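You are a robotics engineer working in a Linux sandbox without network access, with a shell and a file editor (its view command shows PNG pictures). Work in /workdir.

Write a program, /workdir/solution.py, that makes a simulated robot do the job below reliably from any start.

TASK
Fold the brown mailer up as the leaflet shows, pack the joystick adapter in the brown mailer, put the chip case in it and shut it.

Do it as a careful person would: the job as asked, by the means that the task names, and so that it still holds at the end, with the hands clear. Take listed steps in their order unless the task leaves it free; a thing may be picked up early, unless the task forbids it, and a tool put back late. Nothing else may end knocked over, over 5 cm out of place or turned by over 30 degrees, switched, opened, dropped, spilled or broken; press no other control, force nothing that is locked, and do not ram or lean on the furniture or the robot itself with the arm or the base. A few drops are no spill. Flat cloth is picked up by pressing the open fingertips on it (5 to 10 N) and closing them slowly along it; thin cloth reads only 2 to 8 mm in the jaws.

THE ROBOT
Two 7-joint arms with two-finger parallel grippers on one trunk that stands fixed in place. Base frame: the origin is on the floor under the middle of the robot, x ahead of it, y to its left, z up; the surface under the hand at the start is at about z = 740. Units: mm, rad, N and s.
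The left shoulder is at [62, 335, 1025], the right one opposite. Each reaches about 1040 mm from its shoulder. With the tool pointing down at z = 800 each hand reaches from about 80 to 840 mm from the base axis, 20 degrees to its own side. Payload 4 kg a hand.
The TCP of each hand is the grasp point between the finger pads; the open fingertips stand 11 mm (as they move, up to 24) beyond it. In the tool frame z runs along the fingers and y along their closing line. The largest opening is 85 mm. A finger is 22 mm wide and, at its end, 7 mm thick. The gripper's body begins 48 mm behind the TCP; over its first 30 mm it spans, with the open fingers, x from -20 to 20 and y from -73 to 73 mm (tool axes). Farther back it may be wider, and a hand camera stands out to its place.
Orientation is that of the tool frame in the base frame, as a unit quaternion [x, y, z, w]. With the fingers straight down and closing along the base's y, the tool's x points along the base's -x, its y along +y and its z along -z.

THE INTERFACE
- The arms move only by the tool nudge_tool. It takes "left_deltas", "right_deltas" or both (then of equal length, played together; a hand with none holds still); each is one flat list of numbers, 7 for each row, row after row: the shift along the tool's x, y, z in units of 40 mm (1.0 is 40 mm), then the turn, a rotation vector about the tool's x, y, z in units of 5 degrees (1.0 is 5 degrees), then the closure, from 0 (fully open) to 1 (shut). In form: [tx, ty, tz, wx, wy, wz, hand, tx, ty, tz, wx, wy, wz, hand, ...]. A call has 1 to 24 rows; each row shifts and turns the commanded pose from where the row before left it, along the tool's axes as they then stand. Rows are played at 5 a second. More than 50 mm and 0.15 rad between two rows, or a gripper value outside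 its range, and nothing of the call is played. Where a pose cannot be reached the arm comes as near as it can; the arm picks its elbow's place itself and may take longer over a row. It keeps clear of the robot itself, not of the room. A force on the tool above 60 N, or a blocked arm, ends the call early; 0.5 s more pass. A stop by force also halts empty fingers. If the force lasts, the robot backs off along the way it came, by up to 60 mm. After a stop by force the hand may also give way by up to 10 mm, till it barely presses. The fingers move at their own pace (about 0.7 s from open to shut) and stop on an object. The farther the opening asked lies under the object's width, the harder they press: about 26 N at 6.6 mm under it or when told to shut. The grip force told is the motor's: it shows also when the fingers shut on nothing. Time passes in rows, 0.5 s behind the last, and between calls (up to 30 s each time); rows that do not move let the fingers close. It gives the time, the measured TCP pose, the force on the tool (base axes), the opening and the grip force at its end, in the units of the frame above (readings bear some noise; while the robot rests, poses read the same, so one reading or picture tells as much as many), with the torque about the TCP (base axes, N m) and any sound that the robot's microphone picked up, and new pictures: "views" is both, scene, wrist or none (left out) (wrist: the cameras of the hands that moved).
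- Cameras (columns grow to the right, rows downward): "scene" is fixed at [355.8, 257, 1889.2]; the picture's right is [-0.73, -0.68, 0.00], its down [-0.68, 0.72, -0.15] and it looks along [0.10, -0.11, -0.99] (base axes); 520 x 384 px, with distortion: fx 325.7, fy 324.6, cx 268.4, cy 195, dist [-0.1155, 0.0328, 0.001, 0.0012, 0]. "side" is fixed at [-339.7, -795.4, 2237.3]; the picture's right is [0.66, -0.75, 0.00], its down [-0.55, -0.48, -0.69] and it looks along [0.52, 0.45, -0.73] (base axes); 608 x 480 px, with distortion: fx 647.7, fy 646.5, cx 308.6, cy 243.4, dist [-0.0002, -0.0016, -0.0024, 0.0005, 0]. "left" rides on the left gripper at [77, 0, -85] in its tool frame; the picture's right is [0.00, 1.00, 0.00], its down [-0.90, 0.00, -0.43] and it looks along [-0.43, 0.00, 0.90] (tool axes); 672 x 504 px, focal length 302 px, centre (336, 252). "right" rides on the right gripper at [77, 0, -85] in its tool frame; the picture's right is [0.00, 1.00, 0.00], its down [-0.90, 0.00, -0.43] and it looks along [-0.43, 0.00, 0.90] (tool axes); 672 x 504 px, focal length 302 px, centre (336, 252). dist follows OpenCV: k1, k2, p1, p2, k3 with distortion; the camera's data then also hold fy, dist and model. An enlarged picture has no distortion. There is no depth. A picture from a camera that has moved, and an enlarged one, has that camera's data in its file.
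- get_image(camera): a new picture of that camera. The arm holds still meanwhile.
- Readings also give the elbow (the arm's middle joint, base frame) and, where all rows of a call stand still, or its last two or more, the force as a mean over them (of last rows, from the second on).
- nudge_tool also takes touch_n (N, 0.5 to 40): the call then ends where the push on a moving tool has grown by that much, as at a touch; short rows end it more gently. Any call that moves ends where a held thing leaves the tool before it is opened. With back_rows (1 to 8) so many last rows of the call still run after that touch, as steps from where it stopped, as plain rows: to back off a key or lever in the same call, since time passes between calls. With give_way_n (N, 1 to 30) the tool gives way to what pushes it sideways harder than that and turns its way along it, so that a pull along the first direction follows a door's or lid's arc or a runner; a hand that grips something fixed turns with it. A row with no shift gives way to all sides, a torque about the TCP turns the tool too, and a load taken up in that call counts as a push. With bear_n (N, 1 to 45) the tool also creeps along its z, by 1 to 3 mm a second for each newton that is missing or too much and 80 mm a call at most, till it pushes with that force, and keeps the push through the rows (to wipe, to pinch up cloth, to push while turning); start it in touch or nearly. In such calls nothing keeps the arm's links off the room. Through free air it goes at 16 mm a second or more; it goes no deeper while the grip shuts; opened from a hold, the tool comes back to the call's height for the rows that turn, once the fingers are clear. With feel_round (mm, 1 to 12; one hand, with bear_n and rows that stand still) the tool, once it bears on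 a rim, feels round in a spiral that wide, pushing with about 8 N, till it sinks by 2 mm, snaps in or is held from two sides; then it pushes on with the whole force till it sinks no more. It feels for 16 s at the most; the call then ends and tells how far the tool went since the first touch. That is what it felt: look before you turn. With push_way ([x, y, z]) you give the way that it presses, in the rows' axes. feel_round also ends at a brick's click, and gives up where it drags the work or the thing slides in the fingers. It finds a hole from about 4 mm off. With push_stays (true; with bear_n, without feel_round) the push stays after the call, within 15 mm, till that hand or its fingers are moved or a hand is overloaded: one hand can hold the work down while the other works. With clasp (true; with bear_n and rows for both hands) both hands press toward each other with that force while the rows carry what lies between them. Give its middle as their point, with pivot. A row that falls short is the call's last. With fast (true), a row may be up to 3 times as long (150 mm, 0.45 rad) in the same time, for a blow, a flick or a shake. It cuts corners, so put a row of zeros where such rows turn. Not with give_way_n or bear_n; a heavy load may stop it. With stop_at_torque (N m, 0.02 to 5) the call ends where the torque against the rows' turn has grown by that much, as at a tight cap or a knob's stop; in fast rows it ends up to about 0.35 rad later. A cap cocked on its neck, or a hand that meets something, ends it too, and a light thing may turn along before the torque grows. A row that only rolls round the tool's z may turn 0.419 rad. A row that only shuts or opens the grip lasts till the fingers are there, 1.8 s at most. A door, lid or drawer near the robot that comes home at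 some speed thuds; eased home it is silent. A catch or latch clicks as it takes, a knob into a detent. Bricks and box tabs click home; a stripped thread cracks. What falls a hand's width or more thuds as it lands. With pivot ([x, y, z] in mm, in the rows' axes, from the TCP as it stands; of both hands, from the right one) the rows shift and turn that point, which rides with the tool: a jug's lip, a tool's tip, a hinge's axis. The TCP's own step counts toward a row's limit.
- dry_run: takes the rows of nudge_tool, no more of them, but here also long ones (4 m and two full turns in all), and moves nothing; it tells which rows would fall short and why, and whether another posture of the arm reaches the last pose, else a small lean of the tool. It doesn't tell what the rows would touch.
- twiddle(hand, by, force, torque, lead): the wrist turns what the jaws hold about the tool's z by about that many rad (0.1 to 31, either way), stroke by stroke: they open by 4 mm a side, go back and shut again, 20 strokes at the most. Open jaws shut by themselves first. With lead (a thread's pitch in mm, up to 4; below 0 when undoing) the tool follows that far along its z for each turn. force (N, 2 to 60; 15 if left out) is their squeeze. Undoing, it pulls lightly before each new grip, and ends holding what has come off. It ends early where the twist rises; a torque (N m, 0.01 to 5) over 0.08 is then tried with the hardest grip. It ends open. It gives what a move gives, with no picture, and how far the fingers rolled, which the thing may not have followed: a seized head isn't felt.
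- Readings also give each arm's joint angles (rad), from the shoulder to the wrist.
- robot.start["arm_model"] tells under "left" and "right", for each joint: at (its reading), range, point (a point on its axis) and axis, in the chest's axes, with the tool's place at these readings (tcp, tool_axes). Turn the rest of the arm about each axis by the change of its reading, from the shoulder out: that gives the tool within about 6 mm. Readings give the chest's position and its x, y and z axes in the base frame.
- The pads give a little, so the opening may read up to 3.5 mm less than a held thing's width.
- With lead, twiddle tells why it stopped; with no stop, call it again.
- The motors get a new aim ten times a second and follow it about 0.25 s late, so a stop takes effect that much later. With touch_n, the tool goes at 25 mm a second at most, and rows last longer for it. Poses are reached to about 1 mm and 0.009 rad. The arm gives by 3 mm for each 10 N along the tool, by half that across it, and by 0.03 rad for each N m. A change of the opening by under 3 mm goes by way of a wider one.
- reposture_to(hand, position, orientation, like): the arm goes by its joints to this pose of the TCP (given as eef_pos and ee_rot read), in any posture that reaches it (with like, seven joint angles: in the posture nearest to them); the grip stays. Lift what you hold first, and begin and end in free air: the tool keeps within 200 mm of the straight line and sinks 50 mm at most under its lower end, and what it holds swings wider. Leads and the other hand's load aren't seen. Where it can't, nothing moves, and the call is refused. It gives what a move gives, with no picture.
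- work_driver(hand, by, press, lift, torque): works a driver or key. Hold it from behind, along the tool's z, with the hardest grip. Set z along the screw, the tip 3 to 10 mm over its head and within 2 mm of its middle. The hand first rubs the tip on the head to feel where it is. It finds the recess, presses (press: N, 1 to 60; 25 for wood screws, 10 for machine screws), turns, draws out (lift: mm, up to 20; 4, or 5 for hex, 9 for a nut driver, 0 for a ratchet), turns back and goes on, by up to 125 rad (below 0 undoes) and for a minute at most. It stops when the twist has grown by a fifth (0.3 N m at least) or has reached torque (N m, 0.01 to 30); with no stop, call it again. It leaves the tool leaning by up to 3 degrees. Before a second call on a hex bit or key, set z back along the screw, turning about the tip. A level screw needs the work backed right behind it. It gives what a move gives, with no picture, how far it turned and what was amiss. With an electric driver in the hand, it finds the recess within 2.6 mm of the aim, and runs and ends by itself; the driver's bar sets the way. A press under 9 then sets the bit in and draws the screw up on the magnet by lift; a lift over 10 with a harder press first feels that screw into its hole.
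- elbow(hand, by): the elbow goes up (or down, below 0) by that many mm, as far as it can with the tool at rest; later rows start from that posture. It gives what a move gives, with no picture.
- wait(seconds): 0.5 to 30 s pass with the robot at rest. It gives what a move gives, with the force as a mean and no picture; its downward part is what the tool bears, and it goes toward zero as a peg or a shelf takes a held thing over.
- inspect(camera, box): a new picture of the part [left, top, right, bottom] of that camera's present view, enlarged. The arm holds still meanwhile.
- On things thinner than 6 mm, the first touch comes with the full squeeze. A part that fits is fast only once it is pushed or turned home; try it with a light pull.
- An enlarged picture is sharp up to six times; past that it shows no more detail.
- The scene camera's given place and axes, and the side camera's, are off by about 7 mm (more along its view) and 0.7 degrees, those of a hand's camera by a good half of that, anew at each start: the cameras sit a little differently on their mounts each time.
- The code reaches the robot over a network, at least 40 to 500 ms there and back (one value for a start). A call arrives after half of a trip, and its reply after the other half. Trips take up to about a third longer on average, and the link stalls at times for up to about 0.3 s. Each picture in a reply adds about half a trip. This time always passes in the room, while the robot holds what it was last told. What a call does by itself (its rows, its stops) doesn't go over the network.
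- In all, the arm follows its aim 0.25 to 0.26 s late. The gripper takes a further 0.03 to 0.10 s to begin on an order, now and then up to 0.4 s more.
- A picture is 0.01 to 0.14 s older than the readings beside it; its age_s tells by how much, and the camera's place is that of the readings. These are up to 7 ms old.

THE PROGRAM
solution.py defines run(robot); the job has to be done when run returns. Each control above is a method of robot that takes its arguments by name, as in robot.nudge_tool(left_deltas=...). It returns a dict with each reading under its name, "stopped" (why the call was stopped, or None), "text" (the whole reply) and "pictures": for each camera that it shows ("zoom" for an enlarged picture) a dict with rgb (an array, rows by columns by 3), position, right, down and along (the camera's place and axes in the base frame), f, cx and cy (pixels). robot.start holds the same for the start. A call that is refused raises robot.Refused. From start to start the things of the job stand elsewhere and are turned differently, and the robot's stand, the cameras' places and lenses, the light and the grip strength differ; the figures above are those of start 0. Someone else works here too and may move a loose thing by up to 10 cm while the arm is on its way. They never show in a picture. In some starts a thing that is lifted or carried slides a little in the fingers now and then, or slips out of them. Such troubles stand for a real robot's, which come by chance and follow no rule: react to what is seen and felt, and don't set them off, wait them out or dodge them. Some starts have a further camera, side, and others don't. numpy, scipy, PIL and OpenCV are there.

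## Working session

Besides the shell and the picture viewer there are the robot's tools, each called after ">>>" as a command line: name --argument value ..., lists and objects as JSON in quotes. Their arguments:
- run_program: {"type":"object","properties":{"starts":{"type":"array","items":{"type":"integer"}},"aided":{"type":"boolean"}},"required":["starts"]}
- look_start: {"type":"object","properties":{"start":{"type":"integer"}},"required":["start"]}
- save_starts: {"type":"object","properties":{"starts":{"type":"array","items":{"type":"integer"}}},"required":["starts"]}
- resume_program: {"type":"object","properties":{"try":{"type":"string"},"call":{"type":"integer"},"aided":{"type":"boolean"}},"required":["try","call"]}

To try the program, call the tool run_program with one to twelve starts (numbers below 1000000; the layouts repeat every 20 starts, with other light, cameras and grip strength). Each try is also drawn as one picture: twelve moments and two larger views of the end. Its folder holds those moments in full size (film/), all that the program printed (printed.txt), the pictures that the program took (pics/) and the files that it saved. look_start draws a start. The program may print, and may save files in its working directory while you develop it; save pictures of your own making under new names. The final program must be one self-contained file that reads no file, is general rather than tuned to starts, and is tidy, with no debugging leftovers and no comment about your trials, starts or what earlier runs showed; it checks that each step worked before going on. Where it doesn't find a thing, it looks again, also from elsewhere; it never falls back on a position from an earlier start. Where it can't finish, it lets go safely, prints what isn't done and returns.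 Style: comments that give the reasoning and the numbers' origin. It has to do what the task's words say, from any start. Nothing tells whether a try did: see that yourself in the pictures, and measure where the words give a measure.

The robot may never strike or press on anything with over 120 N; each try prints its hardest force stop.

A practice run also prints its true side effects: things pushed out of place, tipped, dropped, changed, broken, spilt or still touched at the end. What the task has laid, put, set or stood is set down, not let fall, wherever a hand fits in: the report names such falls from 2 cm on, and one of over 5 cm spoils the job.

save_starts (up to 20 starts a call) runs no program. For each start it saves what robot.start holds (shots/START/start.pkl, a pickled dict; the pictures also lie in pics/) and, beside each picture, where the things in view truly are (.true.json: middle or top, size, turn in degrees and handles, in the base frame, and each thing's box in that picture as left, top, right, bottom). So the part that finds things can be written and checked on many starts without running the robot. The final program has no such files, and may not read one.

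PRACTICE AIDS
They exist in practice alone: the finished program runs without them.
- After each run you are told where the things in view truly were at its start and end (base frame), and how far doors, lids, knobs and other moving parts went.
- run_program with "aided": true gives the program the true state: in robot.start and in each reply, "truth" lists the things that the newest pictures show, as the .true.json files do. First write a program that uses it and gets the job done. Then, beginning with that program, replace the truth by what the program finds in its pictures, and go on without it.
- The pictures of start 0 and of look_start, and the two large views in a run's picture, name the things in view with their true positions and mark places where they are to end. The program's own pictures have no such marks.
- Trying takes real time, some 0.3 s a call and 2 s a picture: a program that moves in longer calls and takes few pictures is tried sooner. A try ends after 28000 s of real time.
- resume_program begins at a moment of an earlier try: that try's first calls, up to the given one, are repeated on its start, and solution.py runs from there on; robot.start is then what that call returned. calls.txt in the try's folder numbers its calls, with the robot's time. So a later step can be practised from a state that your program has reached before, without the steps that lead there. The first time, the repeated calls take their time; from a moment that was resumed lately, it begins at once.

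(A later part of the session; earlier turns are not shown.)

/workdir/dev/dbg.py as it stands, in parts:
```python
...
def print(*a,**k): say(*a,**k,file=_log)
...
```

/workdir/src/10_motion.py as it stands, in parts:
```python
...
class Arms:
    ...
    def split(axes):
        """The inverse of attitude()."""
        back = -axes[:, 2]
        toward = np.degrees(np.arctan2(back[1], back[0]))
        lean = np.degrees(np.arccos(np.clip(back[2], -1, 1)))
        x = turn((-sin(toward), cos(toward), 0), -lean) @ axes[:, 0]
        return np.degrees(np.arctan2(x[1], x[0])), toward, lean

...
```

>>> run_program --starts '[100,101,102,103,104,105,106,107,108,109]' --aided false

```text
start 100: the program ran to its end; ended at 772 s after 351 calls; force stops 0; side effects: none; picture: runs/064_start100/film.png
truly, at the start (base frame, mm): brown mailer middle [528.0, 219.0, 741.0], turned -35.0 degrees; joystick adapter middle [461.0, 457.0, 748.0], turned 143.0 degrees; brown mailer inside top [531.0, 222.0, 743.0], turned -35.0 degrees; chip case middle [545.0, -115.0, 748.0], turned 120.0 degrees; brown mailer left lid wing middle [543.0, 420.0, 741.0], turned to 0.0 degrees (shut 90.0, open 0.0); brown mailer left back ear middle [484.0, 355.0, 741.0], turned to 0.0 degrees (shut 90.0, open 0.0); brown mailer lid middle [628.0, 360.0, 741.0], turned to -0.0 degrees (shut 90.0, open 0.0); brown mailer tuck flap middle [675.0, 426.0, 741.0], turned to -0.0 degrees (shut 90.0, open 0.0); brown mailer back wall middle [578.0, 290.0, 741.0], turned to -0.0 degrees (shut 90.0, open 0.0); brown mailer left outer wall middle [427.0, 290.0, 741.0], turned to -0.0 degrees (shut 90.0, open 0.0); brown mailer left wall top middle [399.0, 310.0, 741.0], turned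 to 0.0 degrees (shut 90.0, open 0.0); brown mailer front wall middle [478.0, 148.0, 741.0], turned to 0.0 degrees (shut 90.0, open 0.0); brown mailer left inner wall middle [372.0, 329.0, 741.0], turned to 0.0 degrees (shut 90.0, open 0.0); brown mailer right front ear middle [573.0, 82.0, 741.0], turned to -0.0 degrees (shut 90.0, open 0.0); brown mailer left front ear middle [385.0, 215.0, 741.0], turned to -0.0 degrees (shut 90.0, open 0.0); brown mailer right lid wing middle [713.0, 300.0, 741.0], turned to 0.0 degrees (shut 90.0, open 0.0)
truly, at the end (base frame, mm): brown mailer middle [481.0, -9.0, 741.0], turned 90.0 degrees; joystick adapter middle [484.0, 19.0, 751.0], turned 90.0 degrees; brown mailer inside top [477.0, -9.0, 743.0], turned 90.0 degrees; chip case middle [481.0, -39.0, 751.0], turned 90.0 degrees; brown mailer right wall top middle [481.0, 81.0, 803.0], turned to 81.4 degrees (shut 90.0, open 0.0); brown mailer left wall top middle [481.0, -99.0, 803.0], turned to 81.4 degrees (shut 90.0, open 0.0); brown mailer left front ear middle [513.0, -99.0, 771.0], turned to 89.5 degrees (shut 90.0, open 0.0); brown mailer right outer wall middle [481.0, 84.0, 772.0], turned to 89.6 degrees (shut 90.0, open 0.0); brown mailer left outer wall middle [481.0, -103.0, 772.0], turned to 89.6 degrees (shut 90.0, open 0.0); brown mailer right inner wall middle [481.0, 77.0, 774.0], turned to 97.8 degrees (shut 90.0, open 0.0); brown mailer right lid wing middle [481.0, 71.0, 778.0], turned to 94.1 degrees (shut 90.0, open 0.0); brown mailer left inner wall middle [481.0, -96.0, 774.0], turned to 97.8 degrees (shut 90.0, open 0.0); brown mailer left lid wing middle [481.0, -90.0, 778.0], turned to 93.1 degrees (shut 90.0, open 0.0); brown mailer right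 back ear middle [450.0, 81.0, 770.0], turned to 89.5 degrees (shut 90.0, open 0.0); brown mailer left back ear middle [450.0, -99.0, 770.0], turned to 89.5 degrees (shut 90.0, open 0.0); brown mailer lid middle [481.0, -9.0, 800.0], turned to 91.1 degrees (shut 90.0, open 0.0)
truly, parts that move: brown mailer left lid wing turns from 90 (shut) to 0 (open) degrees: 0 at the start, -0.1 to 163.2 on the way, 93.1 at the end; brown mailer left back ear turns from 90 (shut) to 0 (open) degrees: 0 at the start, -55.5 to 160.5 on the way, 89.5 at the end; brown mailer lid turns from 90 (shut) to 0 (open) degrees: -0 at the start, -29.3 to 91.2 on the way, 91.1 at the end; brown mailer tuck flap turns from 90 (shut) to 0 (open) degrees: -0 at the start, -0 to 114.5 on the way, 88.4 at the end; brown mailer back wall turns from 90 (shut) to 0 (open) degrees: -0 at the start, -0 to 153.9 on the way, 91.3 at the end; brown mailer left outer wall turns from 90 (shut) to 0 (open) degrees: -0 at the start, -0 to 90.4 on the way, 89.6 at the end; brown mailer left wall top turns from 90 (shut) to 0 (open) degrees: 0 at the start, 0 to 98.8 on the way, 81.4 at the end; brown mailer front wall turns from 90 (shut) to 0 (open) degrees: 0 at the start, 0 to 146.3 on the way, 89.1 at the end
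The mailer is folded, packed and shut.

start 101: the program ran to its end; ended at 634 s after 329 calls; force stops 0; side effects: none; picture: runs/064_start101/film.png
truly, at the start (base frame, mm): brown mailer middle [513.0, 129.0, 741.0], turned -81.0 degrees; joystick adapter middle [580.0, 409.0, 748.0], turned -60.0 degrees; brown mailer inside top [517.0, 130.0, 743.0], turned -81.0 degrees; chip case middle [486.0, -200.0, 748.0], turned 114.0 degrees; brown mailer left inner wall middle [483.0, 318.0, 741.0], turned to 0.0 degrees (shut 90.0, open 0.0); brown mailer left wall top middle [488.0, 285.0, 741.0], turned to 0.0 degrees (shut 90.0, open 0.0); brown mailer left outer wall middle [493.0, 252.0, 741.0], turned to -0.0 degrees (shut 90.0, open 0.0); brown mailer left back ear middle [579.0, 256.0, 741.0], turned to 0.0 degrees (shut 90.0, open 0.0); brown mailer left front ear middle [410.0, 229.0, 741.0], turned to -0.0 degrees (shut 90.0, open 0.0); brown mailer right inner wall middle [544.0, -59.0, 741.0], turned to 0.0 degrees (shut 90.0, open 0.0); brown mailer right front ear middle [447.0, 2.0, 741.0], turned to -0.0 degrees (shut 90.0, open 0.0); brown mailer right wall top middle [538.0, -27.0, 741.0], turned to 0.0 degrees (shut 90.0, open 0.0); brown mailer left lid wing middle [667.0, 260.0, 741.0], turned to 0.0 degrees (shut 90.0, open 0.0); brown mailer right outer wall middle [533.0, 7.0, 741.0], turned to -0.0 degrees (shut 90.0, open 0.0); brown mailer back wall middle [599.0, 143.0, 741.0], turned to -0.0 degrees (shut 90.0, open 0.0); brown mailer right back ear middle [616.0, 29.0, 741.0], turned to 0.0 degrees (shut 90.0, open 0.0)
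truly, at the end (base frame, mm): brown mailer middle [485.0, -9.0, 741.0], turned 92.0 degrees; joystick adapter middle [481.0, 19.0, 751.0], turned -88.0 degrees; brown mailer inside top [481.0, -9.0, 743.0], turned 92.0 degrees; chip case middle [486.0, -38.0, 751.0], turned 92.0 degrees; brown mailer left wall top middle [487.0, -99.0, 803.0], turned to 82.3 degrees (shut 90.0, open 0.0); brown mailer right wall top middle [482.0, 81.0, 803.0], turned to 80.7 degrees (shut 90.0, open 0.0); brown mailer left front ear middle [519.0, -98.0, 771.0], turned to 89.5 degrees (shut 90.0, open 0.0); brown mailer right front ear middle [514.0, 82.0, 771.0], turned to 89.5 degrees (shut 90.0, open 0.0); brown mailer left outer wall middle [488.0, -103.0, 772.0], turned to 89.6 degrees (shut 90.0, open 0.0); brown mailer left inner wall middle [487.0, -96.0, 773.0], turned to 96.9 degrees (shut 90.0, open 0.0); brown mailer left lid wing middle [487.0, -91.0, 778.0], turned to 90.8 degrees (shut 90.0, open 0.0); brown mailer right outer wall middle [482.0, 84.0, 772.0], turned to 89.6 degrees (shut 90.0, open 0.0); brown mailer right inner wall middle [482.0, 77.0, 774.0], turned to 98.6 degrees (shut 90.0, open 0.0); brown mailer right lid wing middle [481.0, 73.0, 778.0], turned to 89.1 degrees (shut 90.0, open 0.0); brown mailer left back ear middle [457.0, -100.0, 770.0], turned to 89.5 degrees (shut 90.0, open 0.0); brown mailer right back ear middle [451.0, 80.0, 770.0], turned to 89.5 degrees (shut 90.0, open 0.0)
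truly, parts that move: brown mailer left inner wall turns from 90 (shut) to 0 (open) degrees: 0 at the start, 0 to 109.9 on the way, 96.9 at the end; brown mailer left wall top turns from 90 (shut) to 0 (open) degrees: 0 at the start, 0 to 99.4 on the way, 82.3 at the end; brown mailer left outer wall turns from 90 (shut) to 0 (open) degrees: -0 at the start, -0 to 90.4 on the way, 89.6 at the end; brown mailer left back ear turns from 90 (shut) to 0 (open) degrees: 0 at the start, -54 to 168.2 on the way, 89.5 at the end; brown mailer left front ear turns from 90 (shut) to 0 (open) degrees: -0 at the start, -25.2 to 159.8 on the way, 89.5 at the end; brown mailer right inner wall turns from 90 (shut) to 0 (open) degrees: 0 at the start, 0 to 111 on the way, 98.6 at the end; brown mailer right front ear turns from 90 (shut) to 0 (open) degrees: -0 at the start, -25.2 to 163.1 on the way, 89.5 at the end; brown mailer right wall top turns from 90 (shut) to 0 (open) degrees: 0 at the start, 0 to 99.4 on the way, 80.7 at the end
The mailer is folded, packed and shut.

start 102: the program ran to its end; ended at 738 s after 362 calls; force stops 0; side effects: none; picture: runs/064_start102/film.png
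truly, at the start (base frame, mm): brown mailer middle [605.0, 67.0, 741.0], turned 25.0 degrees; joystick adapter middle [501.0, 410.0, 748.0], turned 134.0 degrees; brown mailer inside top [604.0, 71.0, 743.0], turned 25.0 degrees; chip case middle [638.0, -116.0, 748.0], turned -79.0 degrees; brown mailer tuck flap middle [499.0, 298.0, 741.0], turned to -0.0 degrees (shut 90.0, open 0.0); brown mailer lid middle [533.0, 224.0, 741.0], turned to -0.0 degrees (shut 90.0, open 0.0); brown mailer right lid wing middle [628.0, 268.0, 741.0], turned to 0.0 degrees (shut 90.0, open 0.0); brown mailer left front ear middle [537.0, -59.0, 741.0], turned to -0.0 degrees (shut 90.0, open 0.0); brown mailer left wall top middle [462.0, 1.0, 741.0], turned to 0.0 degrees (shut 90.0, open 0.0); brown mailer left outer wall middle [493.0, 15.0, 741.0], turned to -0.0 degrees (shut 90.0, open 0.0); brown mailer back wall middle [569.0, 146.0, 741.0], turned to -0.0 degrees (shut 90.0, open 0.0); brown mailer left inner wall middle [432.0, -13.0, 741.0], turned to 0.0 degrees (shut 90.0, open 0.0); brown mailer left lid wing middle [438.0, 181.0, 741.0], turned to 0.0 degrees (shut 90.0, open 0.0); brown mailer right back ear middle [674.0, 193.0, 741.0], turned to 0.0 degrees (shut 90.0, open 0.0); brown mailer front wall middle [642.0, -12.0, 741.0], turned to 0.0 degrees (shut 90.0, open 0.0); brown mailer left back ear middle [465.0, 97.0, 741.0], turned to 0.0 degrees (shut 90.0, open 0.0)
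truly, at the end (base frame, mm): brown mailer middle [483.0, -10.0, 741.0], turned 91.0 degrees; joystick adapter middle [482.0, 20.0, 751.0], turned 90.0 degrees; brown mailer inside top [479.0, -10.0, 743.0], turned 91.0 degrees; chip case middle [484.0, -39.0, 751.0], turned -89.0 degrees; brown mailer left wall top middle [484.0, -101.0, 803.0], turned to 83.3 degrees (shut 90.0, open 0.0); brown mailer right wall top middle [481.0, 80.0, 803.0], turned to 83.0 degrees (shut 90.0, open 0.0); brown mailer left front ear middle [516.0, -100.0, 771.0], turned to 89.5 degrees (shut 90.0, open 0.0); brown mailer right front ear middle [513.0, 80.0, 771.0], turned to 89.5 degrees (shut 90.0, open 0.0); brown mailer left outer wall middle [484.0, -104.0, 772.0], turned to 89.6 degrees (shut 90.0, open 0.0); brown mailer left inner wall middle [484.0, -97.0, 773.0], turned to 95.9 degrees (shut 90.0, open 0.0); brown mailer right outer wall middle [481.0, 83.0, 772.0], turned to 89.6 degrees (shut 90.0, open 0.0); brown mailer left lid wing middle [483.0, -92.0, 778.0], turned to 89.8 degrees (shut 90.0, open 0.0); brown mailer right lid wing middle [481.0, 72.0, 778.0], turned to 89.4 degrees (shut 90.0, open 0.0); brown mailer right inner wall middle [481.0, 76.0, 773.0], turned to 96.3 degrees (shut 90.0, open 0.0); brown mailer left back ear middle [453.0, -101.0, 770.0], turned to 89.5 degrees (shut 90.0, open 0.0); brown mailer right back ear middle [450.0, 79.0, 770.0], turned to 89.5 degrees (shut 90.0, open 0.0)
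truly, parts that move: brown mailer tuck flap turns from 90 (shut) to 0 (open) degrees: -0 at the start, -0 to 116.5 on the way, 88.4 at the end; brown mailer lid turns from 90 (shut) to 0 (open) degrees: -0 at the start, -29.4 to 91.2 on the way, 91.1 at the end; brown mailer right lid wing turns from 90 (shut) to 0 (open) degrees: 0 at the start, -6.1 to 160.2 on the way, 89.4 at the end; brown mailer left front ear turns from 90 (shut) to 0 (open) degrees: -0 at the start, -27.2 to 164.8 on the way, 89.5 at the end; brown mailer left wall top turns from 90 (shut) to 0 (open) degrees: 0 at the start, 0 to 98.8 on the way, 83.3 at the end; brown mailer left outer wall turns from 90 (shut) to 0 (open) degrees: -0 at the start, -0 to 90.4 on the way, 89.6 at the end; brown mailer back wall turns from 90 (shut) to 0 (open) degrees: -0 at the start, -0 to 153.1 on the way, 91.2 at the end; brown mailer left inner wall turns from 90 (shut) to 0 (open) degrees: 0 at the start, 0 to 109.6 on the way, 95.9 at the end
The mailer is folded, packed and shut.

start 103: the program ran to its end; ended at 635 s after 333 calls; force stops 0; side effects: none; picture: runs/064_start103/film.png
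truly, at the start (base frame, mm): brown mailer middle [477.0, 174.0, 741.0], turned -57.0 degrees; joystick adapter middle [535.0, 485.0, 748.0], turned 13.0 degrees; brown mailer inside top [480.0, 176.0, 743.0], turned -57.0 degrees; chip case middle [468.0, -116.0, 748.0], turned -70.0 degrees; brown mailer right front ear middle [469.0, 31.0, 741.0], turned to -0.0 degrees (shut 90.0, open 0.0); brown mailer front wall middle [405.0, 126.0, 741.0], turned to 0.0 degrees (shut 90.0, open 0.0); brown mailer right outer wall middle [545.0, 70.0, 741.0], turned to -0.0 degrees (shut 90.0, open 0.0); brown mailer right wall top middle [564.0, 42.0, 741.0], turned to 0.0 degrees (shut 90.0, open 0.0); brown mailer right inner wall middle [582.0, 14.0, 741.0], turned to 0.0 degrees (shut 90.0, open 0.0); brown mailer left front ear middle [342.0, 223.0, 741.0], turned to -0.0 degrees (shut 90.0, open 0.0); brown mailer left inner wall middle [372.0, 333.0, 741.0], turned to 0.0 degrees (shut 90.0, open 0.0); brown mailer right back ear middle [612.0, 125.0, 741.0], turned to 0.0 degrees (shut 90.0, open 0.0); brown mailer left wall top middle [390.0, 306.0, 741.0], turned to 0.0 degrees (shut 90.0, open 0.0); brown mailer left back ear middle [485.0, 317.0, 741.0], turned to 0.0 degrees (shut 90.0, open 0.0); brown mailer left outer wall middle [409.0, 277.0, 741.0], turned to -0.0 degrees (shut 90.0, open 0.0); brown mailer back wall middle [550.0, 222.0, 741.0], turned to -0.0 degrees (shut 90.0, open 0.0)
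truly, at the end (base frame, mm): brown mailer middle [481.0, -10.0, 741.0], turned 90.0 degrees; joystick adapter middle [486.0, 19.0, 751.0], turned 91.0 degrees; brown mailer inside top [477.0, -10.0, 743.0], turned 90.0 degrees; chip case middle [481.0, -40.0, 751.0], turned -89.0 degrees; brown mailer left wall top middle [481.0, -101.0, 803.0], turned to 82.6 degrees (shut 90.0, open 0.0); brown mailer right wall top middle [481.0, 80.0, 803.0], turned to 81.7 degrees (shut 90.0, open 0.0); brown mailer left front ear middle [513.0, -100.0, 771.0], turned to 89.5 degrees (shut 90.0, open 0.0); brown mailer right front ear middle [513.0, 80.0, 771.0], turned to 89.5 degrees (shut 90.0, open 0.0); brown mailer left outer wall middle [481.0, -104.0, 772.0], turned to 89.6 degrees (shut 90.0, open 0.0); brown mailer right outer wall middle [481.0, 83.0, 772.0], turned to 89.6 degrees (shut 90.0, open 0.0); brown mailer left inner wall middle [481.0, -97.0, 773.0], turned to 96.7 degrees (shut 90.0, open 0.0); brown mailer left lid wing middle [481.0, -92.0, 778.0], turned to 91.9 degrees (shut 90.0, open 0.0); brown mailer right inner wall middle [481.0, 76.0, 773.0], turned to 97.5 degrees (shut 90.0, open 0.0); brown mailer right lid wing middle [480.0, 71.0, 778.0], turned to 92.3 degrees (shut 90.0, open 0.0); brown mailer left back ear middle [451.0, -101.0, 770.0], turned to 89.5 degrees (shut 90.0, open 0.0); brown mailer right back ear middle [450.0, 80.0, 770.0], turned to 89.5 degrees (shut 90.0, open 0.0)
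truly, parts that move: brown mailer right front ear turns from 90 (shut) to 0 (open) degrees: -0 at the start, -20.8 to 162.9 on the way, 89.5 at the end; brown mailer front wall turns from 90 (shut) to 0 (open) degrees: 0 at the start, 0 to 143.8 on the way, 89.1 at the end; brown mailer right outer wall turns from 90 (shut) to 0 (open) degrees: -0 at the start, -0 to 90.4 on the way, 89.6 at the end; brown mailer right wall top turns from 90 (shut) to 0 (open) degrees: 0 at the start, 0 to 99.1 on the way, 81.7 at the end; brown mailer right inner wall turns from 90 (shut) to 0 (open) degrees: 0 at the start, 0 to 108.3 on the way, 97.5 at the end; brown mailer left front ear turns from 90 (shut) to 0 (open) degrees: -0 at the start, -20.8 to 164.6 on the way, 89.5 at the end; brown mailer left inner wall turns from 90 (shut) to 0 (open) degrees: 0 at the start, 0 to 109.8 on the way, 96.7 at the end; brown mailer right back ear turns from 90 (shut) to 0 (open) degrees: 0 at the start, -53.5 to 163.7 on the way, 89.5 at the end
The mailer is folded, packed and shut.

start 104: the program ran to its end; ended at 635 s after 333 calls; force stops 0; side effects: none; picture: runs/064_start104/film.png
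truly, at the start (base frame, mm): brown mailer middle [507.0, 218.0, 741.0], turned -101.0 degrees; joystick adapter middle [540.0, 497.0, 748.0], turned 127.0 degrees; brown mailer inside top [511.0, 217.0, 743.0], turned -101.0 degrees; chip case middle [657.0, -34.0, 748.0], turned 71.0 degrees; brown mailer left inner wall middle [544.0, 405.0, 741.0], turned to 0.0 degrees (shut 90.0, open 0.0); brown mailer left wall top middle [538.0, 373.0, 741.0], turned to 0.0 degrees (shut 90.0, open 0.0); brown mailer left front ear middle [445.0, 347.0, 741.0], turned to -0.0 degrees (shut 90.0, open 0.0); teal club t-shirt middle [618.0, -507.0, 766.0]; brown mailer left outer wall middle [531.0, 340.0, 741.0], turned to -0.0 degrees (shut 90.0, open 0.0); brown mailer left back ear middle [614.0, 314.0, 741.0], turned to 0.0 degrees (shut 90.0, open 0.0); brown mailer front wall middle [422.0, 235.0, 741.0], turned to 0.0 degrees (shut 90.0, open 0.0); brown mailer back wall middle [593.0, 201.0, 741.0], turned to -0.0 degrees (shut 90.0, open 0.0); brown mailer left lid wing middle [697.0, 287.0, 741.0], turned to 0.0 degrees (shut 90.0, open 0.0); brown mailer right front ear middle [401.0, 122.0, 741.0], turned to -0.0 degrees (shut 90.0, open 0.0); brown mailer lid middle [676.0, 184.0, 741.0], turned to -0.0 degrees (shut 90.0, open 0.0); brown mailer right outer wall middle [483.0, 96.0, 741.0], turned to -0.0 degrees (shut 90.0, open 0.0)
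truly, at the end (base frame, mm): brown mailer middle [481.0, -7.0, 741.0], turned 90.0 degrees; joystick adapter middle [484.0, 22.0, 751.0], turned 90.0 degrees; brown mailer inside top [477.0, -7.0, 743.0], turned 90.0 degrees; chip case middle [481.0, -35.0, 751.0], turned 91.0 degrees; brown mailer left wall top middle [482.0, -97.0, 803.0], turned to 84.5 degrees (shut 90.0, open 0.0); brown mailer right wall top middle [481.0, 84.0, 803.0], turned to 83.8 degrees (shut 90.0, open 0.0); brown mailer left front ear middle [514.0, -96.0, 771.0], turned to 89.5 degrees (shut 90.0, open 0.0); brown mailer right front ear middle [513.0, 84.0, 771.0], turned to 89.5 degrees (shut 90.0, open 0.0); brown mailer left outer wall middle [482.0, -100.0, 772.0], turned to 89.6 degrees (shut 90.0, open 0.0); brown mailer left lid wing middle [481.0, -89.0, 778.0], turned to 89.9 degrees (shut 90.0, open 0.0); brown mailer left inner wall middle [482.0, -93.0, 773.0], turned to 94.8 degrees (shut 90.0, open 0.0); brown mailer right outer wall middle [481.0, 87.0, 772.0], turned to 89.6 degrees (shut 90.0, open 0.0); brown mailer right inner wall middle [481.0, 80.0, 773.0], turned to 95.5 degrees (shut 90.0, open 0.0); brown mailer right lid wing middle [480.0, 74.0, 778.0], turned to 93.6 degrees (shut 90.0, open 0.0); brown mailer left back ear middle [451.0, -97.0, 770.0], turned to 89.5 degrees (shut 90.0, open 0.0); brown mailer lid middle [481.0, -7.0, 800.0], turned to 91.1 degrees (shut 90.0, open 0.0)
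truly, parts that move: brown mailer left inner wall turns from 90 (shut) to 0 (open) degrees: 0 at the start, 0 to 109.8 on the way, 94.8 at the end; brown mailer left wall top turns from 90 (shut) to 0 (open) degrees: 0 at the start, 0 to 99.4 on the way, 84.5 at the end; brown mailer left front ear turns from 90 (shut) to 0 (open) degrees: -0 at the start, -27.9 to 162.1 on the way, 89.5 at the end; brown mailer left outer wall turns from 90 (shut) to 0 (open) degrees: -0 at the start, -0 to 90.5 on the way, 89.6 at the end; brown mailer left back ear turns from 90 (shut) to 0 (open) degrees: 0 at the start, -54.6 to 164.7 on the way, 89.5 at the end; brown mailer front wall turns from 90 (shut) to 0 (open) degrees: 0 at the start, 0 to 146.8 on the way, 88.8 at the end; brown mailer back wall turns from 90 (shut) to 0 (open) degrees: -0 at the start, -0 to 153.7 on the way, 91.2 at the end; brown mailer left lid wing turns from 90 (shut) to 0 (open) degrees: 0 at the start, 0 to 161.2 on the way, 89.9 at the end
The mailer is folded, packed and shut.

start 105: the program ran to its end; ended at 677 s after 348 calls; force stops 0; side effects: none; picture: runs/064_start105/film.png
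truly, at the start (base frame, mm): brown mailer middle [583.0, 62.0, 741.0], turned 132.0 degrees; joystick adapter middle [564.0, 288.0, 748.0], turned 157.0 degrees; brown mailer inside top [580.0, 60.0, 743.0], turned 132.0 degrees; chip case middle [330.0, -197.0, 748.0], turned 6.0 degrees; brown mailer right inner wall middle [456.0, 205.0, 741.0], turned to 0.0 degrees (shut 90.0, open 0.0); brown mailer right wall top middle [478.0, 180.0, 741.0], turned to 0.0 degrees (shut 90.0, open 0.0); brown mailer right outer wall middle [501.0, 155.0, 741.0], turned to -0.0 degrees (shut 90.0, open 0.0); brown mailer right front ear middle [571.0, 205.0, 741.0], turned to -0.0 degrees (shut 90.0, open 0.0); brown mailer left lid wing middle [524.0, -131.0, 741.0], turned to 0.0 degrees (shut 90.0, open 0.0); brown mailer right back ear middle [443.0, 91.0, 741.0], turned to 0.0 degrees (shut 90.0, open 0.0); brown mailer tuck flap middle [394.0, -107.0, 741.0], turned to -0.0 degrees (shut 90.0, open 0.0); brown mailer left back ear middle [596.0, -81.0, 741.0], turned to 0.0 degrees (shut 90.0, open 0.0); brown mailer lid middle [454.0, -53.0, 741.0], turned to -0.0 degrees (shut 90.0, open 0.0); brown mailer front wall middle [648.0, 120.0, 741.0], turned to 0.0 degrees (shut 90.0, open 0.0); brown mailer back wall middle [518.0, 4.0, 741.0], turned to -0.0 degrees (shut 90.0, open 0.0); brown mailer right lid wing middle [384.0, 25.0, 741.0], turned to 0.0 degrees (shut 90.0, open 0.0)
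truly, at the end (base frame, mm): brown mailer middle [481.0, -11.0, 741.0], turned 90.0 degrees; joystick adapter middle [477.0, 19.0, 751.0], turned -90.0 degrees; brown mailer inside top [477.0, -11.0, 743.0], turned 90.0 degrees; chip case middle [480.0, -38.0, 751.0], turned -90.0 degrees; brown mailer left wall top middle [480.0, -101.0, 803.0], turned to 81.9 degrees (shut 90.0, open 0.0); brown mailer right wall top middle [481.0, 80.0, 803.0], turned to 83.0 degrees (shut 90.0, open 0.0); brown mailer left front ear middle [512.0, -101.0, 771.0], turned to 89.5 degrees (shut 90.0, open 0.0); brown mailer right front ear middle [513.0, 79.0, 771.0], turned to 89.5 degrees (shut 90.0, open 0.0); brown mailer left outer wall middle [480.0, -104.0, 772.0], turned to 89.6 degrees (shut 90.0, open 0.0); brown mailer right outer wall middle [481.0, 83.0, 772.0], turned to 89.6 degrees (shut 90.0, open 0.0); brown mailer left inner wall middle [480.0, -97.0, 773.0], turned to 97.4 degrees (shut 90.0, open 0.0); brown mailer left lid wing middle [480.0, -92.0, 778.0], turned to 91.8 degrees (shut 90.0, open 0.0); brown mailer right inner wall middle [481.0, 76.0, 773.0], turned to 96.3 degrees (shut 90.0, open 0.0); brown mailer right lid wing middle [480.0, 69.0, 778.0], turned to 96.0 degrees (shut 90.0, open 0.0); brown mailer left back ear middle [449.0, -101.0, 770.0], turned to 89.5 degrees (shut 90.0, open 0.0); brown mailer right back ear middle [450.0, 80.0, 770.0], turned to 89.5 degrees (shut 90.0, open 0.0)
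truly, parts that move: brown mailer right inner wall turns from 90 (shut) to 0 (open) degrees: 0 at the start, 0 to 109 on the way, 96.3 at the end; brown mailer right wall top turns from 90 (shut) to 0 (open) degrees: 0 at the start, 0 to 98.7 on the way, 83 at the end; brown mailer right outer wall turns from 90 (shut) to 0 (open) degrees: -0 at the start, -0 to 90.4 on the way, 89.6 at the end; brown mailer right front ear turns from 90 (shut) to 0 (open) degrees: -0 at the start, -21.3 to 167 on the way, 89.5 at the end; brown mailer left lid wing turns from 90 (shut) to 0 (open) degrees: 0 at the start, 0 to 164.1 on the way, 91.8 at the end; brown mailer right back ear turns from 90 (shut) to 0 (open) degrees: 0 at the start, -53.3 to 160.8 on the way, 89.5 at the end; brown mailer tuck flap turns from 90 (shut) to 0 (open) degrees: -0 at the start, -0 to 111.1 on the way, 88.4 at the end; brown mailer left back ear turns from 90 (shut) to 0 (open) degrees: 0 at the start, -53.3 to 159.7 on the way, 89.5 at the end
The mailer is folded, packed and shut.

start 106: the program ran to its end; ended at 800 s after 346 calls; force stops 0; side effects: none; picture: runs/064_start106/film.png
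truly, at the start (base frame, mm): brown mailer middle [546.0, 13.0, 741.0], turned 8.0 degrees; joystick adapter middle [488.0, 382.0, 748.0], turned 136.0 degrees; brown mailer inside top [545.0, 17.0, 743.0], turned 8.0 degrees; chip case middle [583.0, -186.0, 748.0], turned 65.0 degrees; brown mailer lid middle [521.0, 184.0, 741.0], turned to -0.0 degrees (shut 90.0, open 0.0); brown mailer tuck flap middle [510.0, 264.0, 741.0], turned to -0.0 degrees (shut 90.0, open 0.0); brown mailer left lid wing middle [418.0, 169.0, 741.0], turned to 0.0 degrees (shut 90.0, open 0.0); brown mailer back wall middle [534.0, 99.0, 741.0], turned to -0.0 degrees (shut 90.0, open 0.0); brown mailer right lid wing middle [625.0, 199.0, 741.0], turned to 0.0 degrees (shut 90.0, open 0.0); brown mailer left back ear middle [420.0, 81.0, 741.0], turned to 0.0 degrees (shut 90.0, open 0.0); brown mailer right back ear middle [648.0, 114.0, 741.0], turned to 0.0 degrees (shut 90.0, open 0.0); brown mailer left front ear middle [445.0, -88.0, 741.0], turned to -0.0 degrees (shut 90.0, open 0.0); brown mailer front wall middle [558.0, -73.0, 741.0], turned to 0.0 degrees (shut 90.0, open 0.0); brown mailer left outer wall middle [423.0, -5.0, 741.0], turned to -0.0 degrees (shut 90.0, open 0.0); brown mailer left wall top middle [390.0, -10.0, 741.0], turned to -0.0 degrees (shut 90.0, open 0.0); brown mailer right outer wall middle [669.0, 31.0, 741.0], turned to -0.0 degrees (shut 90.0, open 0.0)
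truly, at the end (base frame, mm): brown mailer middle [485.0, -10.0, 741.0], turned 92.0 degrees; joystick adapter middle [488.0, 18.0, 751.0], turned 92.0 degrees; brown mailer inside top [481.0, -10.0, 743.0], turned 92.0 degrees; chip case middle [485.0, -40.0, 751.0], turned 91.0 degrees; brown mailer left wall top middle [488.0, -100.0, 803.0], turned to 81.6 degrees (shut 90.0, open 0.0); brown mailer right wall top middle [483.0, 80.0, 803.0], turned to 82.8 degrees (shut 90.0, open 0.0); brown mailer left front ear middle [520.0, -99.0, 771.0], turned to 89.5 degrees (shut 90.0, open 0.0); brown mailer right front ear middle [515.0, 81.0, 771.0], turned to 89.5 degrees (shut 90.0, open 0.0); brown mailer left outer wall middle [488.0, -104.0, 772.0], turned to 89.6 degrees (shut 90.0, open 0.0); brown mailer left inner wall middle [488.0, -97.0, 774.0], turned to 97.7 degrees (shut 90.0, open 0.0); brown mailer left lid wing middle [487.0, -92.0, 778.0], turned to 91.4 degrees (shut 90.0, open 0.0); brown mailer right outer wall middle [482.0, 83.0, 772.0], turned to 89.6 degrees (shut 90.0, open 0.0); brown mailer right inner wall middle [483.0, 76.0, 773.0], turned to 96.5 degrees (shut 90.0, open 0.0); brown mailer right lid wing middle [482.0, 71.0, 778.0], turned to 91.2 degrees (shut 90.0, open 0.0); brown mailer left back ear middle [457.0, -101.0, 770.0], turned to 89.5 degrees (shut 90.0, open 0.0); brown mailer right back ear middle [452.0, 79.0, 770.0], turned to 89.5 degrees (shut 90.0, open 0.0)
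truly, parts that move: brown mailer lid turns from 90 (shut) to 0 (open) degrees: -0 at the start, -29.8 to 91.2 on the way, 91.1 at the end; brown mailer tuck flap turns from 90 (shut) to 0 (open) degrees: -0 at the start, -0 to 114.6 on the way, 88.4 at the end; brown mailer left lid wing turns from 90 (shut) to 0 (open) degrees: 0 at the start, 0 to 160.3 on the way, 91.4 at the end; brown mailer back wall turns from 90 (shut) to 0 (open) degrees: -0 at the start, -0 to 153.5 on the way, 91.3 at the end; brown mailer right lid wing turns from 90 (shut) to 0 (open) degrees: 0 at the start, -5.2 to 162.1 on the way, 91.2 at the end; brown mailer left back ear turns from 90 (shut) to 0 (open) degrees: 0 at the start, -53.9 to 159.6 on the way, 89.5 at the end; brown mailer right back ear turns from 90 (shut) to 0 (open) degrees: 0 at the start, -53.9 to 161.7 on the way, 89.5 at the end; brown mailer left front ear turns from 90 (shut) to 0 (open) degrees: -0 at the start, -26.2 to 160.5 on the way, 89.5 at the end
The mailer is folded, packed and shut.

start 107: the program ran to its end; ended at 689 s after 363 calls; force stops 0; side effects: none; picture: runs/064_start107/film.png
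truly, at the start (base frame, mm): brown mailer middle [513.0, 213.0, 741.0], turned -61.0 degrees; joystick adapter middle [478.0, 489.0, 748.0], turned -122.0 degrees; brown mailer inside top [517.0, 215.0, 743.0], turned -61.0 degrees; chip case middle [627.0, -94.0, 748.0], turned 8.0 degrees; brown mailer left inner wall middle [422.0, 381.0, 741.0], turned to 0.0 degrees (shut 90.0, open 0.0); brown mailer left wall top middle [438.0, 352.0, 741.0], turned to 0.0 degrees (shut 90.0, open 0.0); brown mailer right front ear middle [493.0, 71.0, 741.0], turned to -0.0 degrees (shut 90.0, open 0.0); brown mailer left outer wall middle [454.0, 322.0, 741.0], turned to -0.0 degrees (shut 90.0, open 0.0); brown mailer front wall middle [437.0, 172.0, 741.0], turned to 0.0 degrees (shut 90.0, open 0.0); brown mailer left back ear middle [533.0, 355.0, 741.0], turned to 0.0 degrees (shut 90.0, open 0.0); brown mailer left front ear middle [383.0, 273.0, 741.0], turned to -0.0 degrees (shut 90.0, open 0.0); brown mailer left lid wing middle [615.0, 388.0, 741.0], turned to 0.0 degrees (shut 90.0, open 0.0); brown mailer right outer wall middle [572.0, 104.0, 741.0], turned to -0.0 degrees (shut 90.0, open 0.0); brown mailer right wall top middle [589.0, 75.0, 741.0], turned to 0.0 degrees (shut 90.0, open 0.0); brown mailer right inner wall middle [605.0, 45.0, 741.0], turned to 0.0 degrees (shut 90.0, open 0.0); brown mailer back wall middle [590.0, 255.0, 741.0], turned to -0.0 degrees (shut 90.0, open 0.0)
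truly, at the end (base frame, mm): brown mailer middle [484.0, -9.0, 741.0], turned 91.0 degrees; joystick adapter middle [480.0, 20.0, 751.0], turned -89.0 degrees; brown mailer inside top [480.0, -9.0, 743.0], turned 91.0 degrees; chip case middle [485.0, -38.0, 751.0], turned -89.0 degrees; brown mailer left wall top middle [485.0, -99.0, 803.0], turned to 81.8 degrees (shut 90.0, open 0.0); brown mailer right wall top middle [483.0, 81.0, 803.0], turned to 81.2 degrees (shut 90.0, open 0.0); brown mailer left front ear middle [517.0, -99.0, 771.0], turned to 89.5 degrees (shut 90.0, open 0.0); brown mailer right front ear middle [515.0, 82.0, 771.0], turned to 89.5 degrees (shut 90.0, open 0.0); brown mailer left outer wall middle [485.0, -102.0, 772.0], turned to 89.6 degrees (shut 90.0, open 0.0); brown mailer left inner wall middle [485.0, -95.0, 773.0], turned to 97.5 degrees (shut 90.0, open 0.0); brown mailer right outer wall middle [483.0, 85.0, 772.0], turned to 89.6 degrees (shut 90.0, open 0.0); brown mailer left lid wing middle [484.0, -90.0, 778.0], turned to 91.0 degrees (shut 90.0, open 0.0); brown mailer right inner wall middle [483.0, 78.0, 774.0], turned to 98.1 degrees (shut 90.0, open 0.0); brown mailer right lid wing middle [483.0, 71.0, 778.0], turned to 95.1 degrees (shut 90.0, open 0.0); brown mailer left back ear middle [454.0, -99.0, 770.0], turned to 89.5 degrees (shut 90.0, open 0.0); brown mailer right back ear middle [452.0, 81.0, 770.0], turned to 89.5 degrees (shut 90.0, open 0.0)
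truly, parts that move: brown mailer left inner wall turns from 90 (shut) to 0 (open) degrees: 0 at the start, 0 to 114.3 on the way, 97.5 at the end; brown mailer left wall top turns from 90 (shut) to 0 (open) degrees: 0 at the start, 0 to 99 on the way, 81.8 at the end; brown mailer right front ear turns from 90 (shut) to 0 (open) degrees: -0 at the start, -19.9 to 161.4 on the way, 89.5 at the end; brown mailer left outer wall turns from 90 (shut) to 0 (open) degrees: -0 at the start, -0 to 90.4 on the way, 89.6 at the end; brown mailer front wall turns from 90 (shut) to 0 (open) degrees: 0 at the start, 0 to 143.6 on the way, 89.1 at the end; brown mailer left back ear turns from 90 (shut) to 0 (open) degrees: 0 at the start, -52.3 to 159.7 on the way, 89.5 at the end; brown mailer left front ear turns from 90 (shut) to 0 (open) degrees: -0 at the start, -19.9 to 163 on the way, 89.5 at the end; brown mailer left lid wing turns from 90 (shut) to 0 (open) degrees: 0 at the start, 0 to 163.2 on the way, 91 at the end
The mailer is folded, packed and shut.

start 108: the program ran to its end; ended at 678 s after 352 calls; force stops 0; side effects: none; picture: runs/064_start108/film.png
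truly, at the start (base frame, mm): brown mailer middle [577.0, 237.0, 741.0], turned -97.0 degrees; joystick adapter middle [716.0, 511.0, 748.0], turned -14.0 degrees; brown mailer inside top [581.0, 236.0, 743.0], turned -97.0 degrees; chip case middle [595.0, -46.0, 748.0], turned -153.0 degrees; brown mailer left front ear middle [507.0, 361.0, 741.0], turned to -0.0 degrees (shut 90.0, open 0.0); brown mailer left outer wall middle [593.0, 360.0, 741.0], turned to -0.0 degrees (shut 90.0, open 0.0); brown mailer left wall top middle [597.0, 393.0, 741.0], turned to 0.0 degrees (shut 90.0, open 0.0); brown mailer front wall middle [491.0, 247.0, 741.0], turned to 0.0 degrees (shut 90.0, open 0.0); brown mailer left inner wall middle [601.0, 426.0, 741.0], turned to 0.0 degrees (shut 90.0, open 0.0); brown mailer left back ear middle [677.0, 340.0, 741.0], turned to 0.0 degrees (shut 90.0, open 0.0); brown mailer right inner wall middle [553.0, 47.0, 741.0], turned to 0.0 degrees (shut 90.0, open 0.0); brown mailer right front ear middle [478.0, 133.0, 741.0], turned to -0.0 degrees (shut 90.0, open 0.0); brown mailer back wall middle [664.0, 226.0, 741.0], turned to -0.0 degrees (shut 90.0, open 0.0); brown mailer right wall top middle [557.0, 80.0, 741.0], turned to 0.0 degrees (shut 90.0, open 0.0); brown mailer right outer wall middle [562.0, 113.0, 741.0], turned to -0.0 degrees (shut 90.0, open 0.0); brown mailer left lid wing middle [762.0, 318.0, 741.0], turned to 0.0 degrees (shut 90.0, open 0.0)
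truly, at the end (base frame, mm): brown mailer middle [495.0, -12.0, 741.0], turned 91.0 degrees; joystick adapter middle [497.0, 17.0, 751.0], turned 91.0 degrees; brown mailer inside top [491.0, -12.0, 743.0], turned 91.0 degrees; chip case middle [497.0, -41.0, 751.0], turned 91.0 degrees; brown mailer left wall top middle [496.0, -102.0, 803.0], turned to 80.8 degrees (shut 90.0, open 0.0); brown mailer right wall top middle [494.0, 78.0, 803.0], turned to 82.5 degrees (shut 90.0, open 0.0); brown mailer left front ear middle [528.0, -101.0, 771.0], turned to 89.5 degrees (shut 90.0, open 0.0); brown mailer right front ear middle [526.0, 79.0, 771.0], turned to 89.5 degrees (shut 90.0, open 0.0); brown mailer left outer wall middle [496.0, -105.0, 772.0], turned to 89.6 degrees (shut 90.0, open 0.0); brown mailer right outer wall middle [494.0, 82.0, 772.0], turned to 89.6 degrees (shut 90.0, open 0.0); brown mailer left inner wall middle [496.0, -98.0, 774.0], turned to 98.5 degrees (shut 90.0, open 0.0); brown mailer left lid wing middle [496.0, -93.0, 778.0], turned to 92.7 degrees (shut 90.0, open 0.0); brown mailer right inner wall middle [494.0, 75.0, 773.0], turned to 96.7 degrees (shut 90.0, open 0.0); brown mailer right lid wing middle [493.0, 68.0, 778.0], turned to 94.8 degrees (shut 90.0, open 0.0); brown mailer left back ear middle [465.0, -102.0, 770.0], turned to 89.5 degrees (shut 90.0, open 0.0); brown mailer right back ear middle [463.0, 78.0, 770.0], turned to 89.5 degrees (shut 90.0, open 0.0)
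truly, parts that move: brown mailer left front ear turns from 90 (shut) to 0 (open) degrees: -0 at the start, -19.6 to 161.4 on the way, 89.5 at the end; brown mailer left outer wall turns from 90 (shut) to 0 (open) degrees: -0 at the start, -0 to 90.5 on the way, 89.6 at the end; brown mailer left wall top turns from 90 (shut) to 0 (open) degrees: 0 at the start, 0 to 99.3 on the way, 80.8 at the end; brown mailer front wall turns from 90 (shut) to 0 (open) degrees: 0 at the start, 0 to 143.6 on the way, 89.1 at the end; brown mailer left inner wall turns from 90 (shut) to 0 (open) degrees: 0 at the start, 0 to 110.6 on the way, 98.5 at the end; brown mailer left back ear turns from 90 (shut) to 0 (open) degrees: 0 at the start, -56.1 to 163.9 on the way, 89.5 at the end; brown mailer right inner wall turns from 90 (shut) to 0 (open) degrees: 0 at the start, 0 to 108.7 on the way, 96.7 at the end; brown mailer right front ear turns from 90 (shut) to 0 (open) degrees: -0 at the start, -19.6 to 163.3 on the way, 89.5 at the end
The mailer is folded, packed and shut.

start 109: the program ran to its end; ended at 687 s after 336 calls; force stops 0; side effects: none; picture: runs/064_start109/film.png
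truly, at the start (base frame, mm): brown mailer middle [403.0, 192.0, 741.0], turned 175.0 degrees; joystick adapter middle [339.0, 412.0, 748.0], turned -120.0 degrees; brown mailer inside top [403.0, 188.0, 743.0], turned 175.0 degrees; chip case middle [411.0, -147.0, 748.0], turned 82.0 degrees; brown mailer lid middle [389.0, 20.0, 741.0], turned to -0.0 degrees (shut 90.0, open 0.0); brown mailer back wall middle [396.0, 105.0, 741.0], turned to -0.0 degrees (shut 90.0, open 0.0); brown mailer right lid wing middle [285.0, 28.0, 741.0], turned to 0.0 degrees (shut 90.0, open 0.0); brown mailer tuck flap middle [383.0, -61.0, 741.0], turned to -0.0 degrees (shut 90.0, open 0.0); brown mailer left lid wing middle [493.0, 11.0, 741.0], turned to 0.0 degrees (shut 90.0, open 0.0); brown mailer right back ear middle [282.0, 116.0, 741.0], turned to 0.0 degrees (shut 90.0, open 0.0); brown mailer left back ear middle [511.0, 98.0, 741.0], turned to 0.0 degrees (shut 90.0, open 0.0); brown mailer right outer wall middle [279.0, 202.0, 741.0], turned to -0.0 degrees (shut 90.0, open 0.0); brown mailer left outer wall middle [527.0, 182.0, 741.0], turned to -0.0 degrees (shut 90.0, open 0.0); brown mailer right wall top middle [246.0, 205.0, 741.0], turned to -0.0 degrees (shut 90.0, open 0.0); brown mailer left wall top middle [560.0, 180.0, 741.0], turned to 0.0 degrees (shut 90.0, open 0.0); brown mailer right inner wall middle [212.0, 208.0, 741.0], turned to -0.0 degrees (shut 90.0, open 0.0)
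truly, at the end (base frame, mm): brown mailer middle [457.0, -12.0, 741.0], turned 90.0 degrees; joystick adapter middle [457.0, 19.0, 751.0], turned -91.0 degrees; brown mailer inside top [453.0, -12.0, 743.0], turned 90.0 degrees; chip case middle [456.0, -40.0, 751.0], turned 90.0 degrees; brown mailer left wall top middle [457.0, -102.0, 803.0], turned to 81.2 degrees (shut 90.0, open 0.0); brown mailer right wall top middle [456.0, 78.0, 803.0], turned to 80.8 degrees (shut 90.0, open 0.0); brown mailer left front ear middle [488.0, -102.0, 771.0], turned to 89.5 degrees (shut 90.0, open 0.0); brown mailer right front ear middle [488.0, 78.0, 771.0], turned to 89.5 degrees (shut 90.0, open 0.0); brown mailer left outer wall middle [457.0, -105.0, 772.0], turned to 89.6 degrees (shut 90.0, open 0.0); brown mailer left inner wall middle [457.0, -98.0, 774.0], turned to 98.0 degrees (shut 90.0, open 0.0); brown mailer right outer wall middle [456.0, 82.0, 772.0], turned to 89.6 degrees (shut 90.0, open 0.0); brown mailer left lid wing middle [456.0, -94.0, 778.0], turned to 89.7 degrees (shut 90.0, open 0.0); brown mailer right inner wall middle [456.0, 75.0, 774.0], turned to 98.5 degrees (shut 90.0, open 0.0); brown mailer right lid wing middle [456.0, 69.0, 778.0], turned to 92.9 degrees (shut 90.0, open 0.0); brown mailer left back ear middle [426.0, -102.0, 770.0], turned to 89.5 degrees (shut 90.0, open 0.0); brown mailer lid middle [456.0, -12.0, 800.0], turned to 91.4 degrees (shut 90.0, open 0.0)
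truly, parts that move: brown mailer lid turns from 90 (shut) to 0 (open) degrees: -0 at the start, -29.8 to 91.6 on the way, 91.4 at the end; brown mailer back wall turns from 90 (shut) to 0 (open) degrees: -0 at the start, -0 to 153.2 on the way, 91 at the end; brown mailer right lid wing turns from 90 (shut) to 0 (open) degrees: 0 at the start, -5.5 to 166 on the way, 92.9 at the end; brown mailer tuck flap turns from 90 (shut) to 0 (open) degrees: -0 at the start, -0 to 112.6 on the way, 88.1 at the end; brown mailer left lid wing turns from 90 (shut) to 0 (open) degrees: 0 at the start, 0 to 160.2 on the way, 89.7 at the end; brown mailer right back ear turns from 90 (shut) to 0 (open) degrees: 0 at the start, -53.1 to 162.3 on the way, 89.5 at the end; brown mailer left back ear turns from 90 (shut) to 0 (open) degrees: 0 at the start, -53.1 to 156.9 on the way, 89.5 at the end; brown mailer right outer wall turns from 90 (shut) to 0 (open) degrees: -0 at the start, -0 to 90.4 on the way, 89.6 at the end
The mailer is folded, packed and shut.
```

```bash
cd /workdir; cp solution.py tmp/final_v1.py
ls runs/064_start101 runs/064_start101/film; python3 -c "
from PIL import Image; print(Image.open('runs/064_start101/film.png').size)"; ls runs/064_start101/pics | tail -4; tail -5 runs/064_start101/calls.txt | cut -c1-200
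```

```text
runs/064_start101:
calls.txt
film
film.png
pics
printed.txt
solution.py

runs/064_start101/film:
00_0s.png
01_31s.png
02_58s.png
03_92s.png
04_126s.png
05_160s.png
06_210s.png
07_263s.png
08_328s.png
09_432s.png
10_533s.png
11_634s.png
(1280, 1000)
371_right.json
371_right.png
373_right.json
373_right.png
325 628.7 s nudge_tool
326 628.8 s get_image
327 631.1 s nudge_tool
328 631.1 s get_image
329 633.5 s nudge_tool
```

View /workdir/runs/064_start101/film.png

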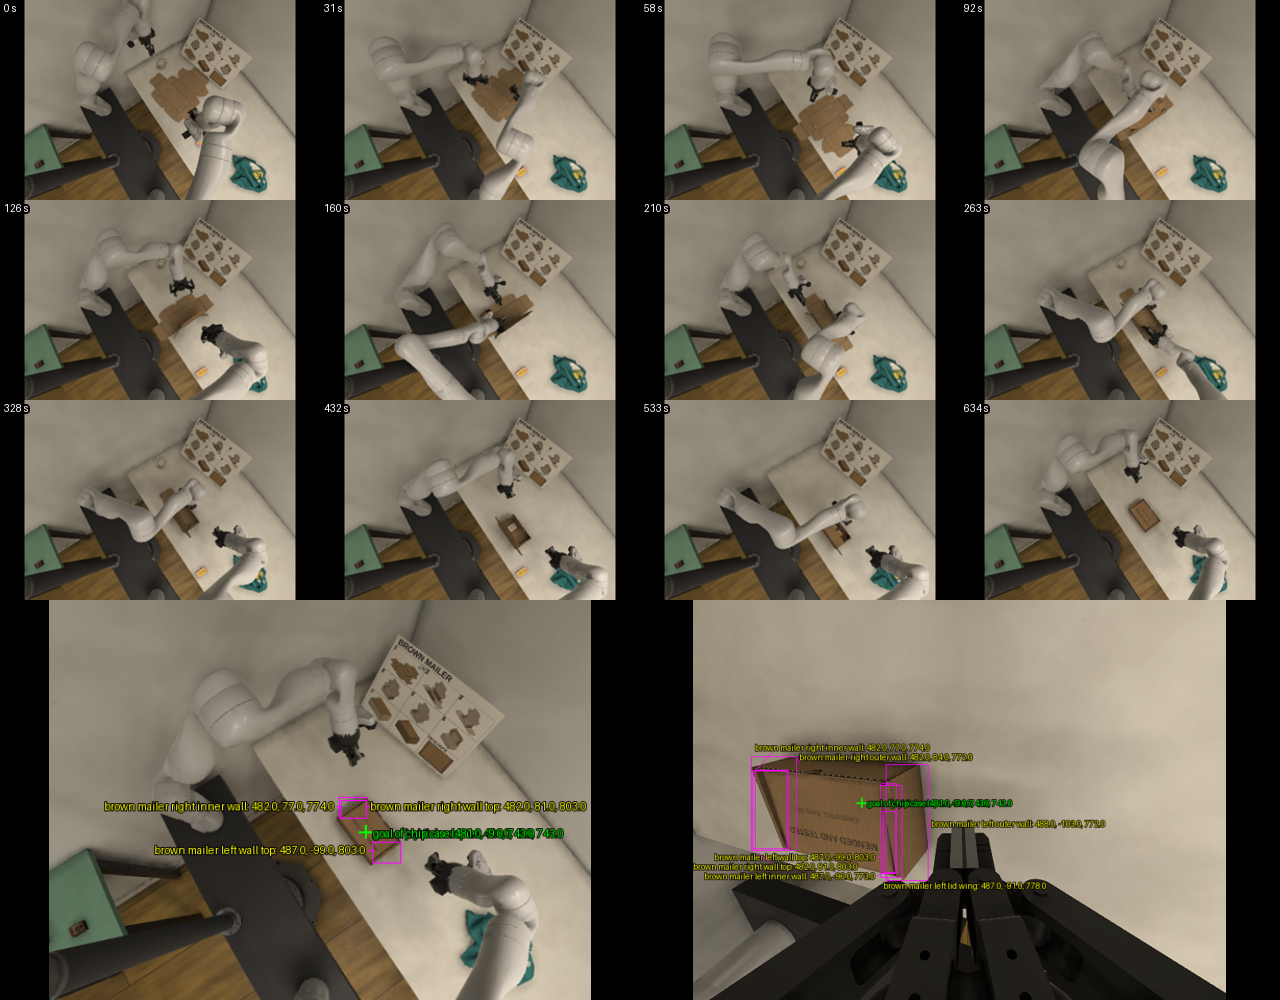

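```bash
cd /workdir; cat > dev/ends.py <<'E'
import sys,glob,cv2,numpy as np
T=[]
for d in sorted(glob.glob(f'/workdir/runs/{sys.argv[1]}_start*')):
    f=sorted(glob.glob(d+'/pics/*_right.png'))[-2]; im=cv2.imread(f)[170:400,40:330]
    im=np.clip(im.astype(float)*1.35,0,255).astype('u1'); cv2.putText(im,d.split('start')[1],(4,18),0,0.6,(0,0,255),2); T.append(im)
while len(T)%5: T.append(0*T[0])
cv2.imwrite('/workdir/tmp/m.png',np.vstack([np.hstack(T[i:i+5]) for i in range(0,len(T),5)]))
E
python3 dev/ends.py 064
```

```text
(no output)
```

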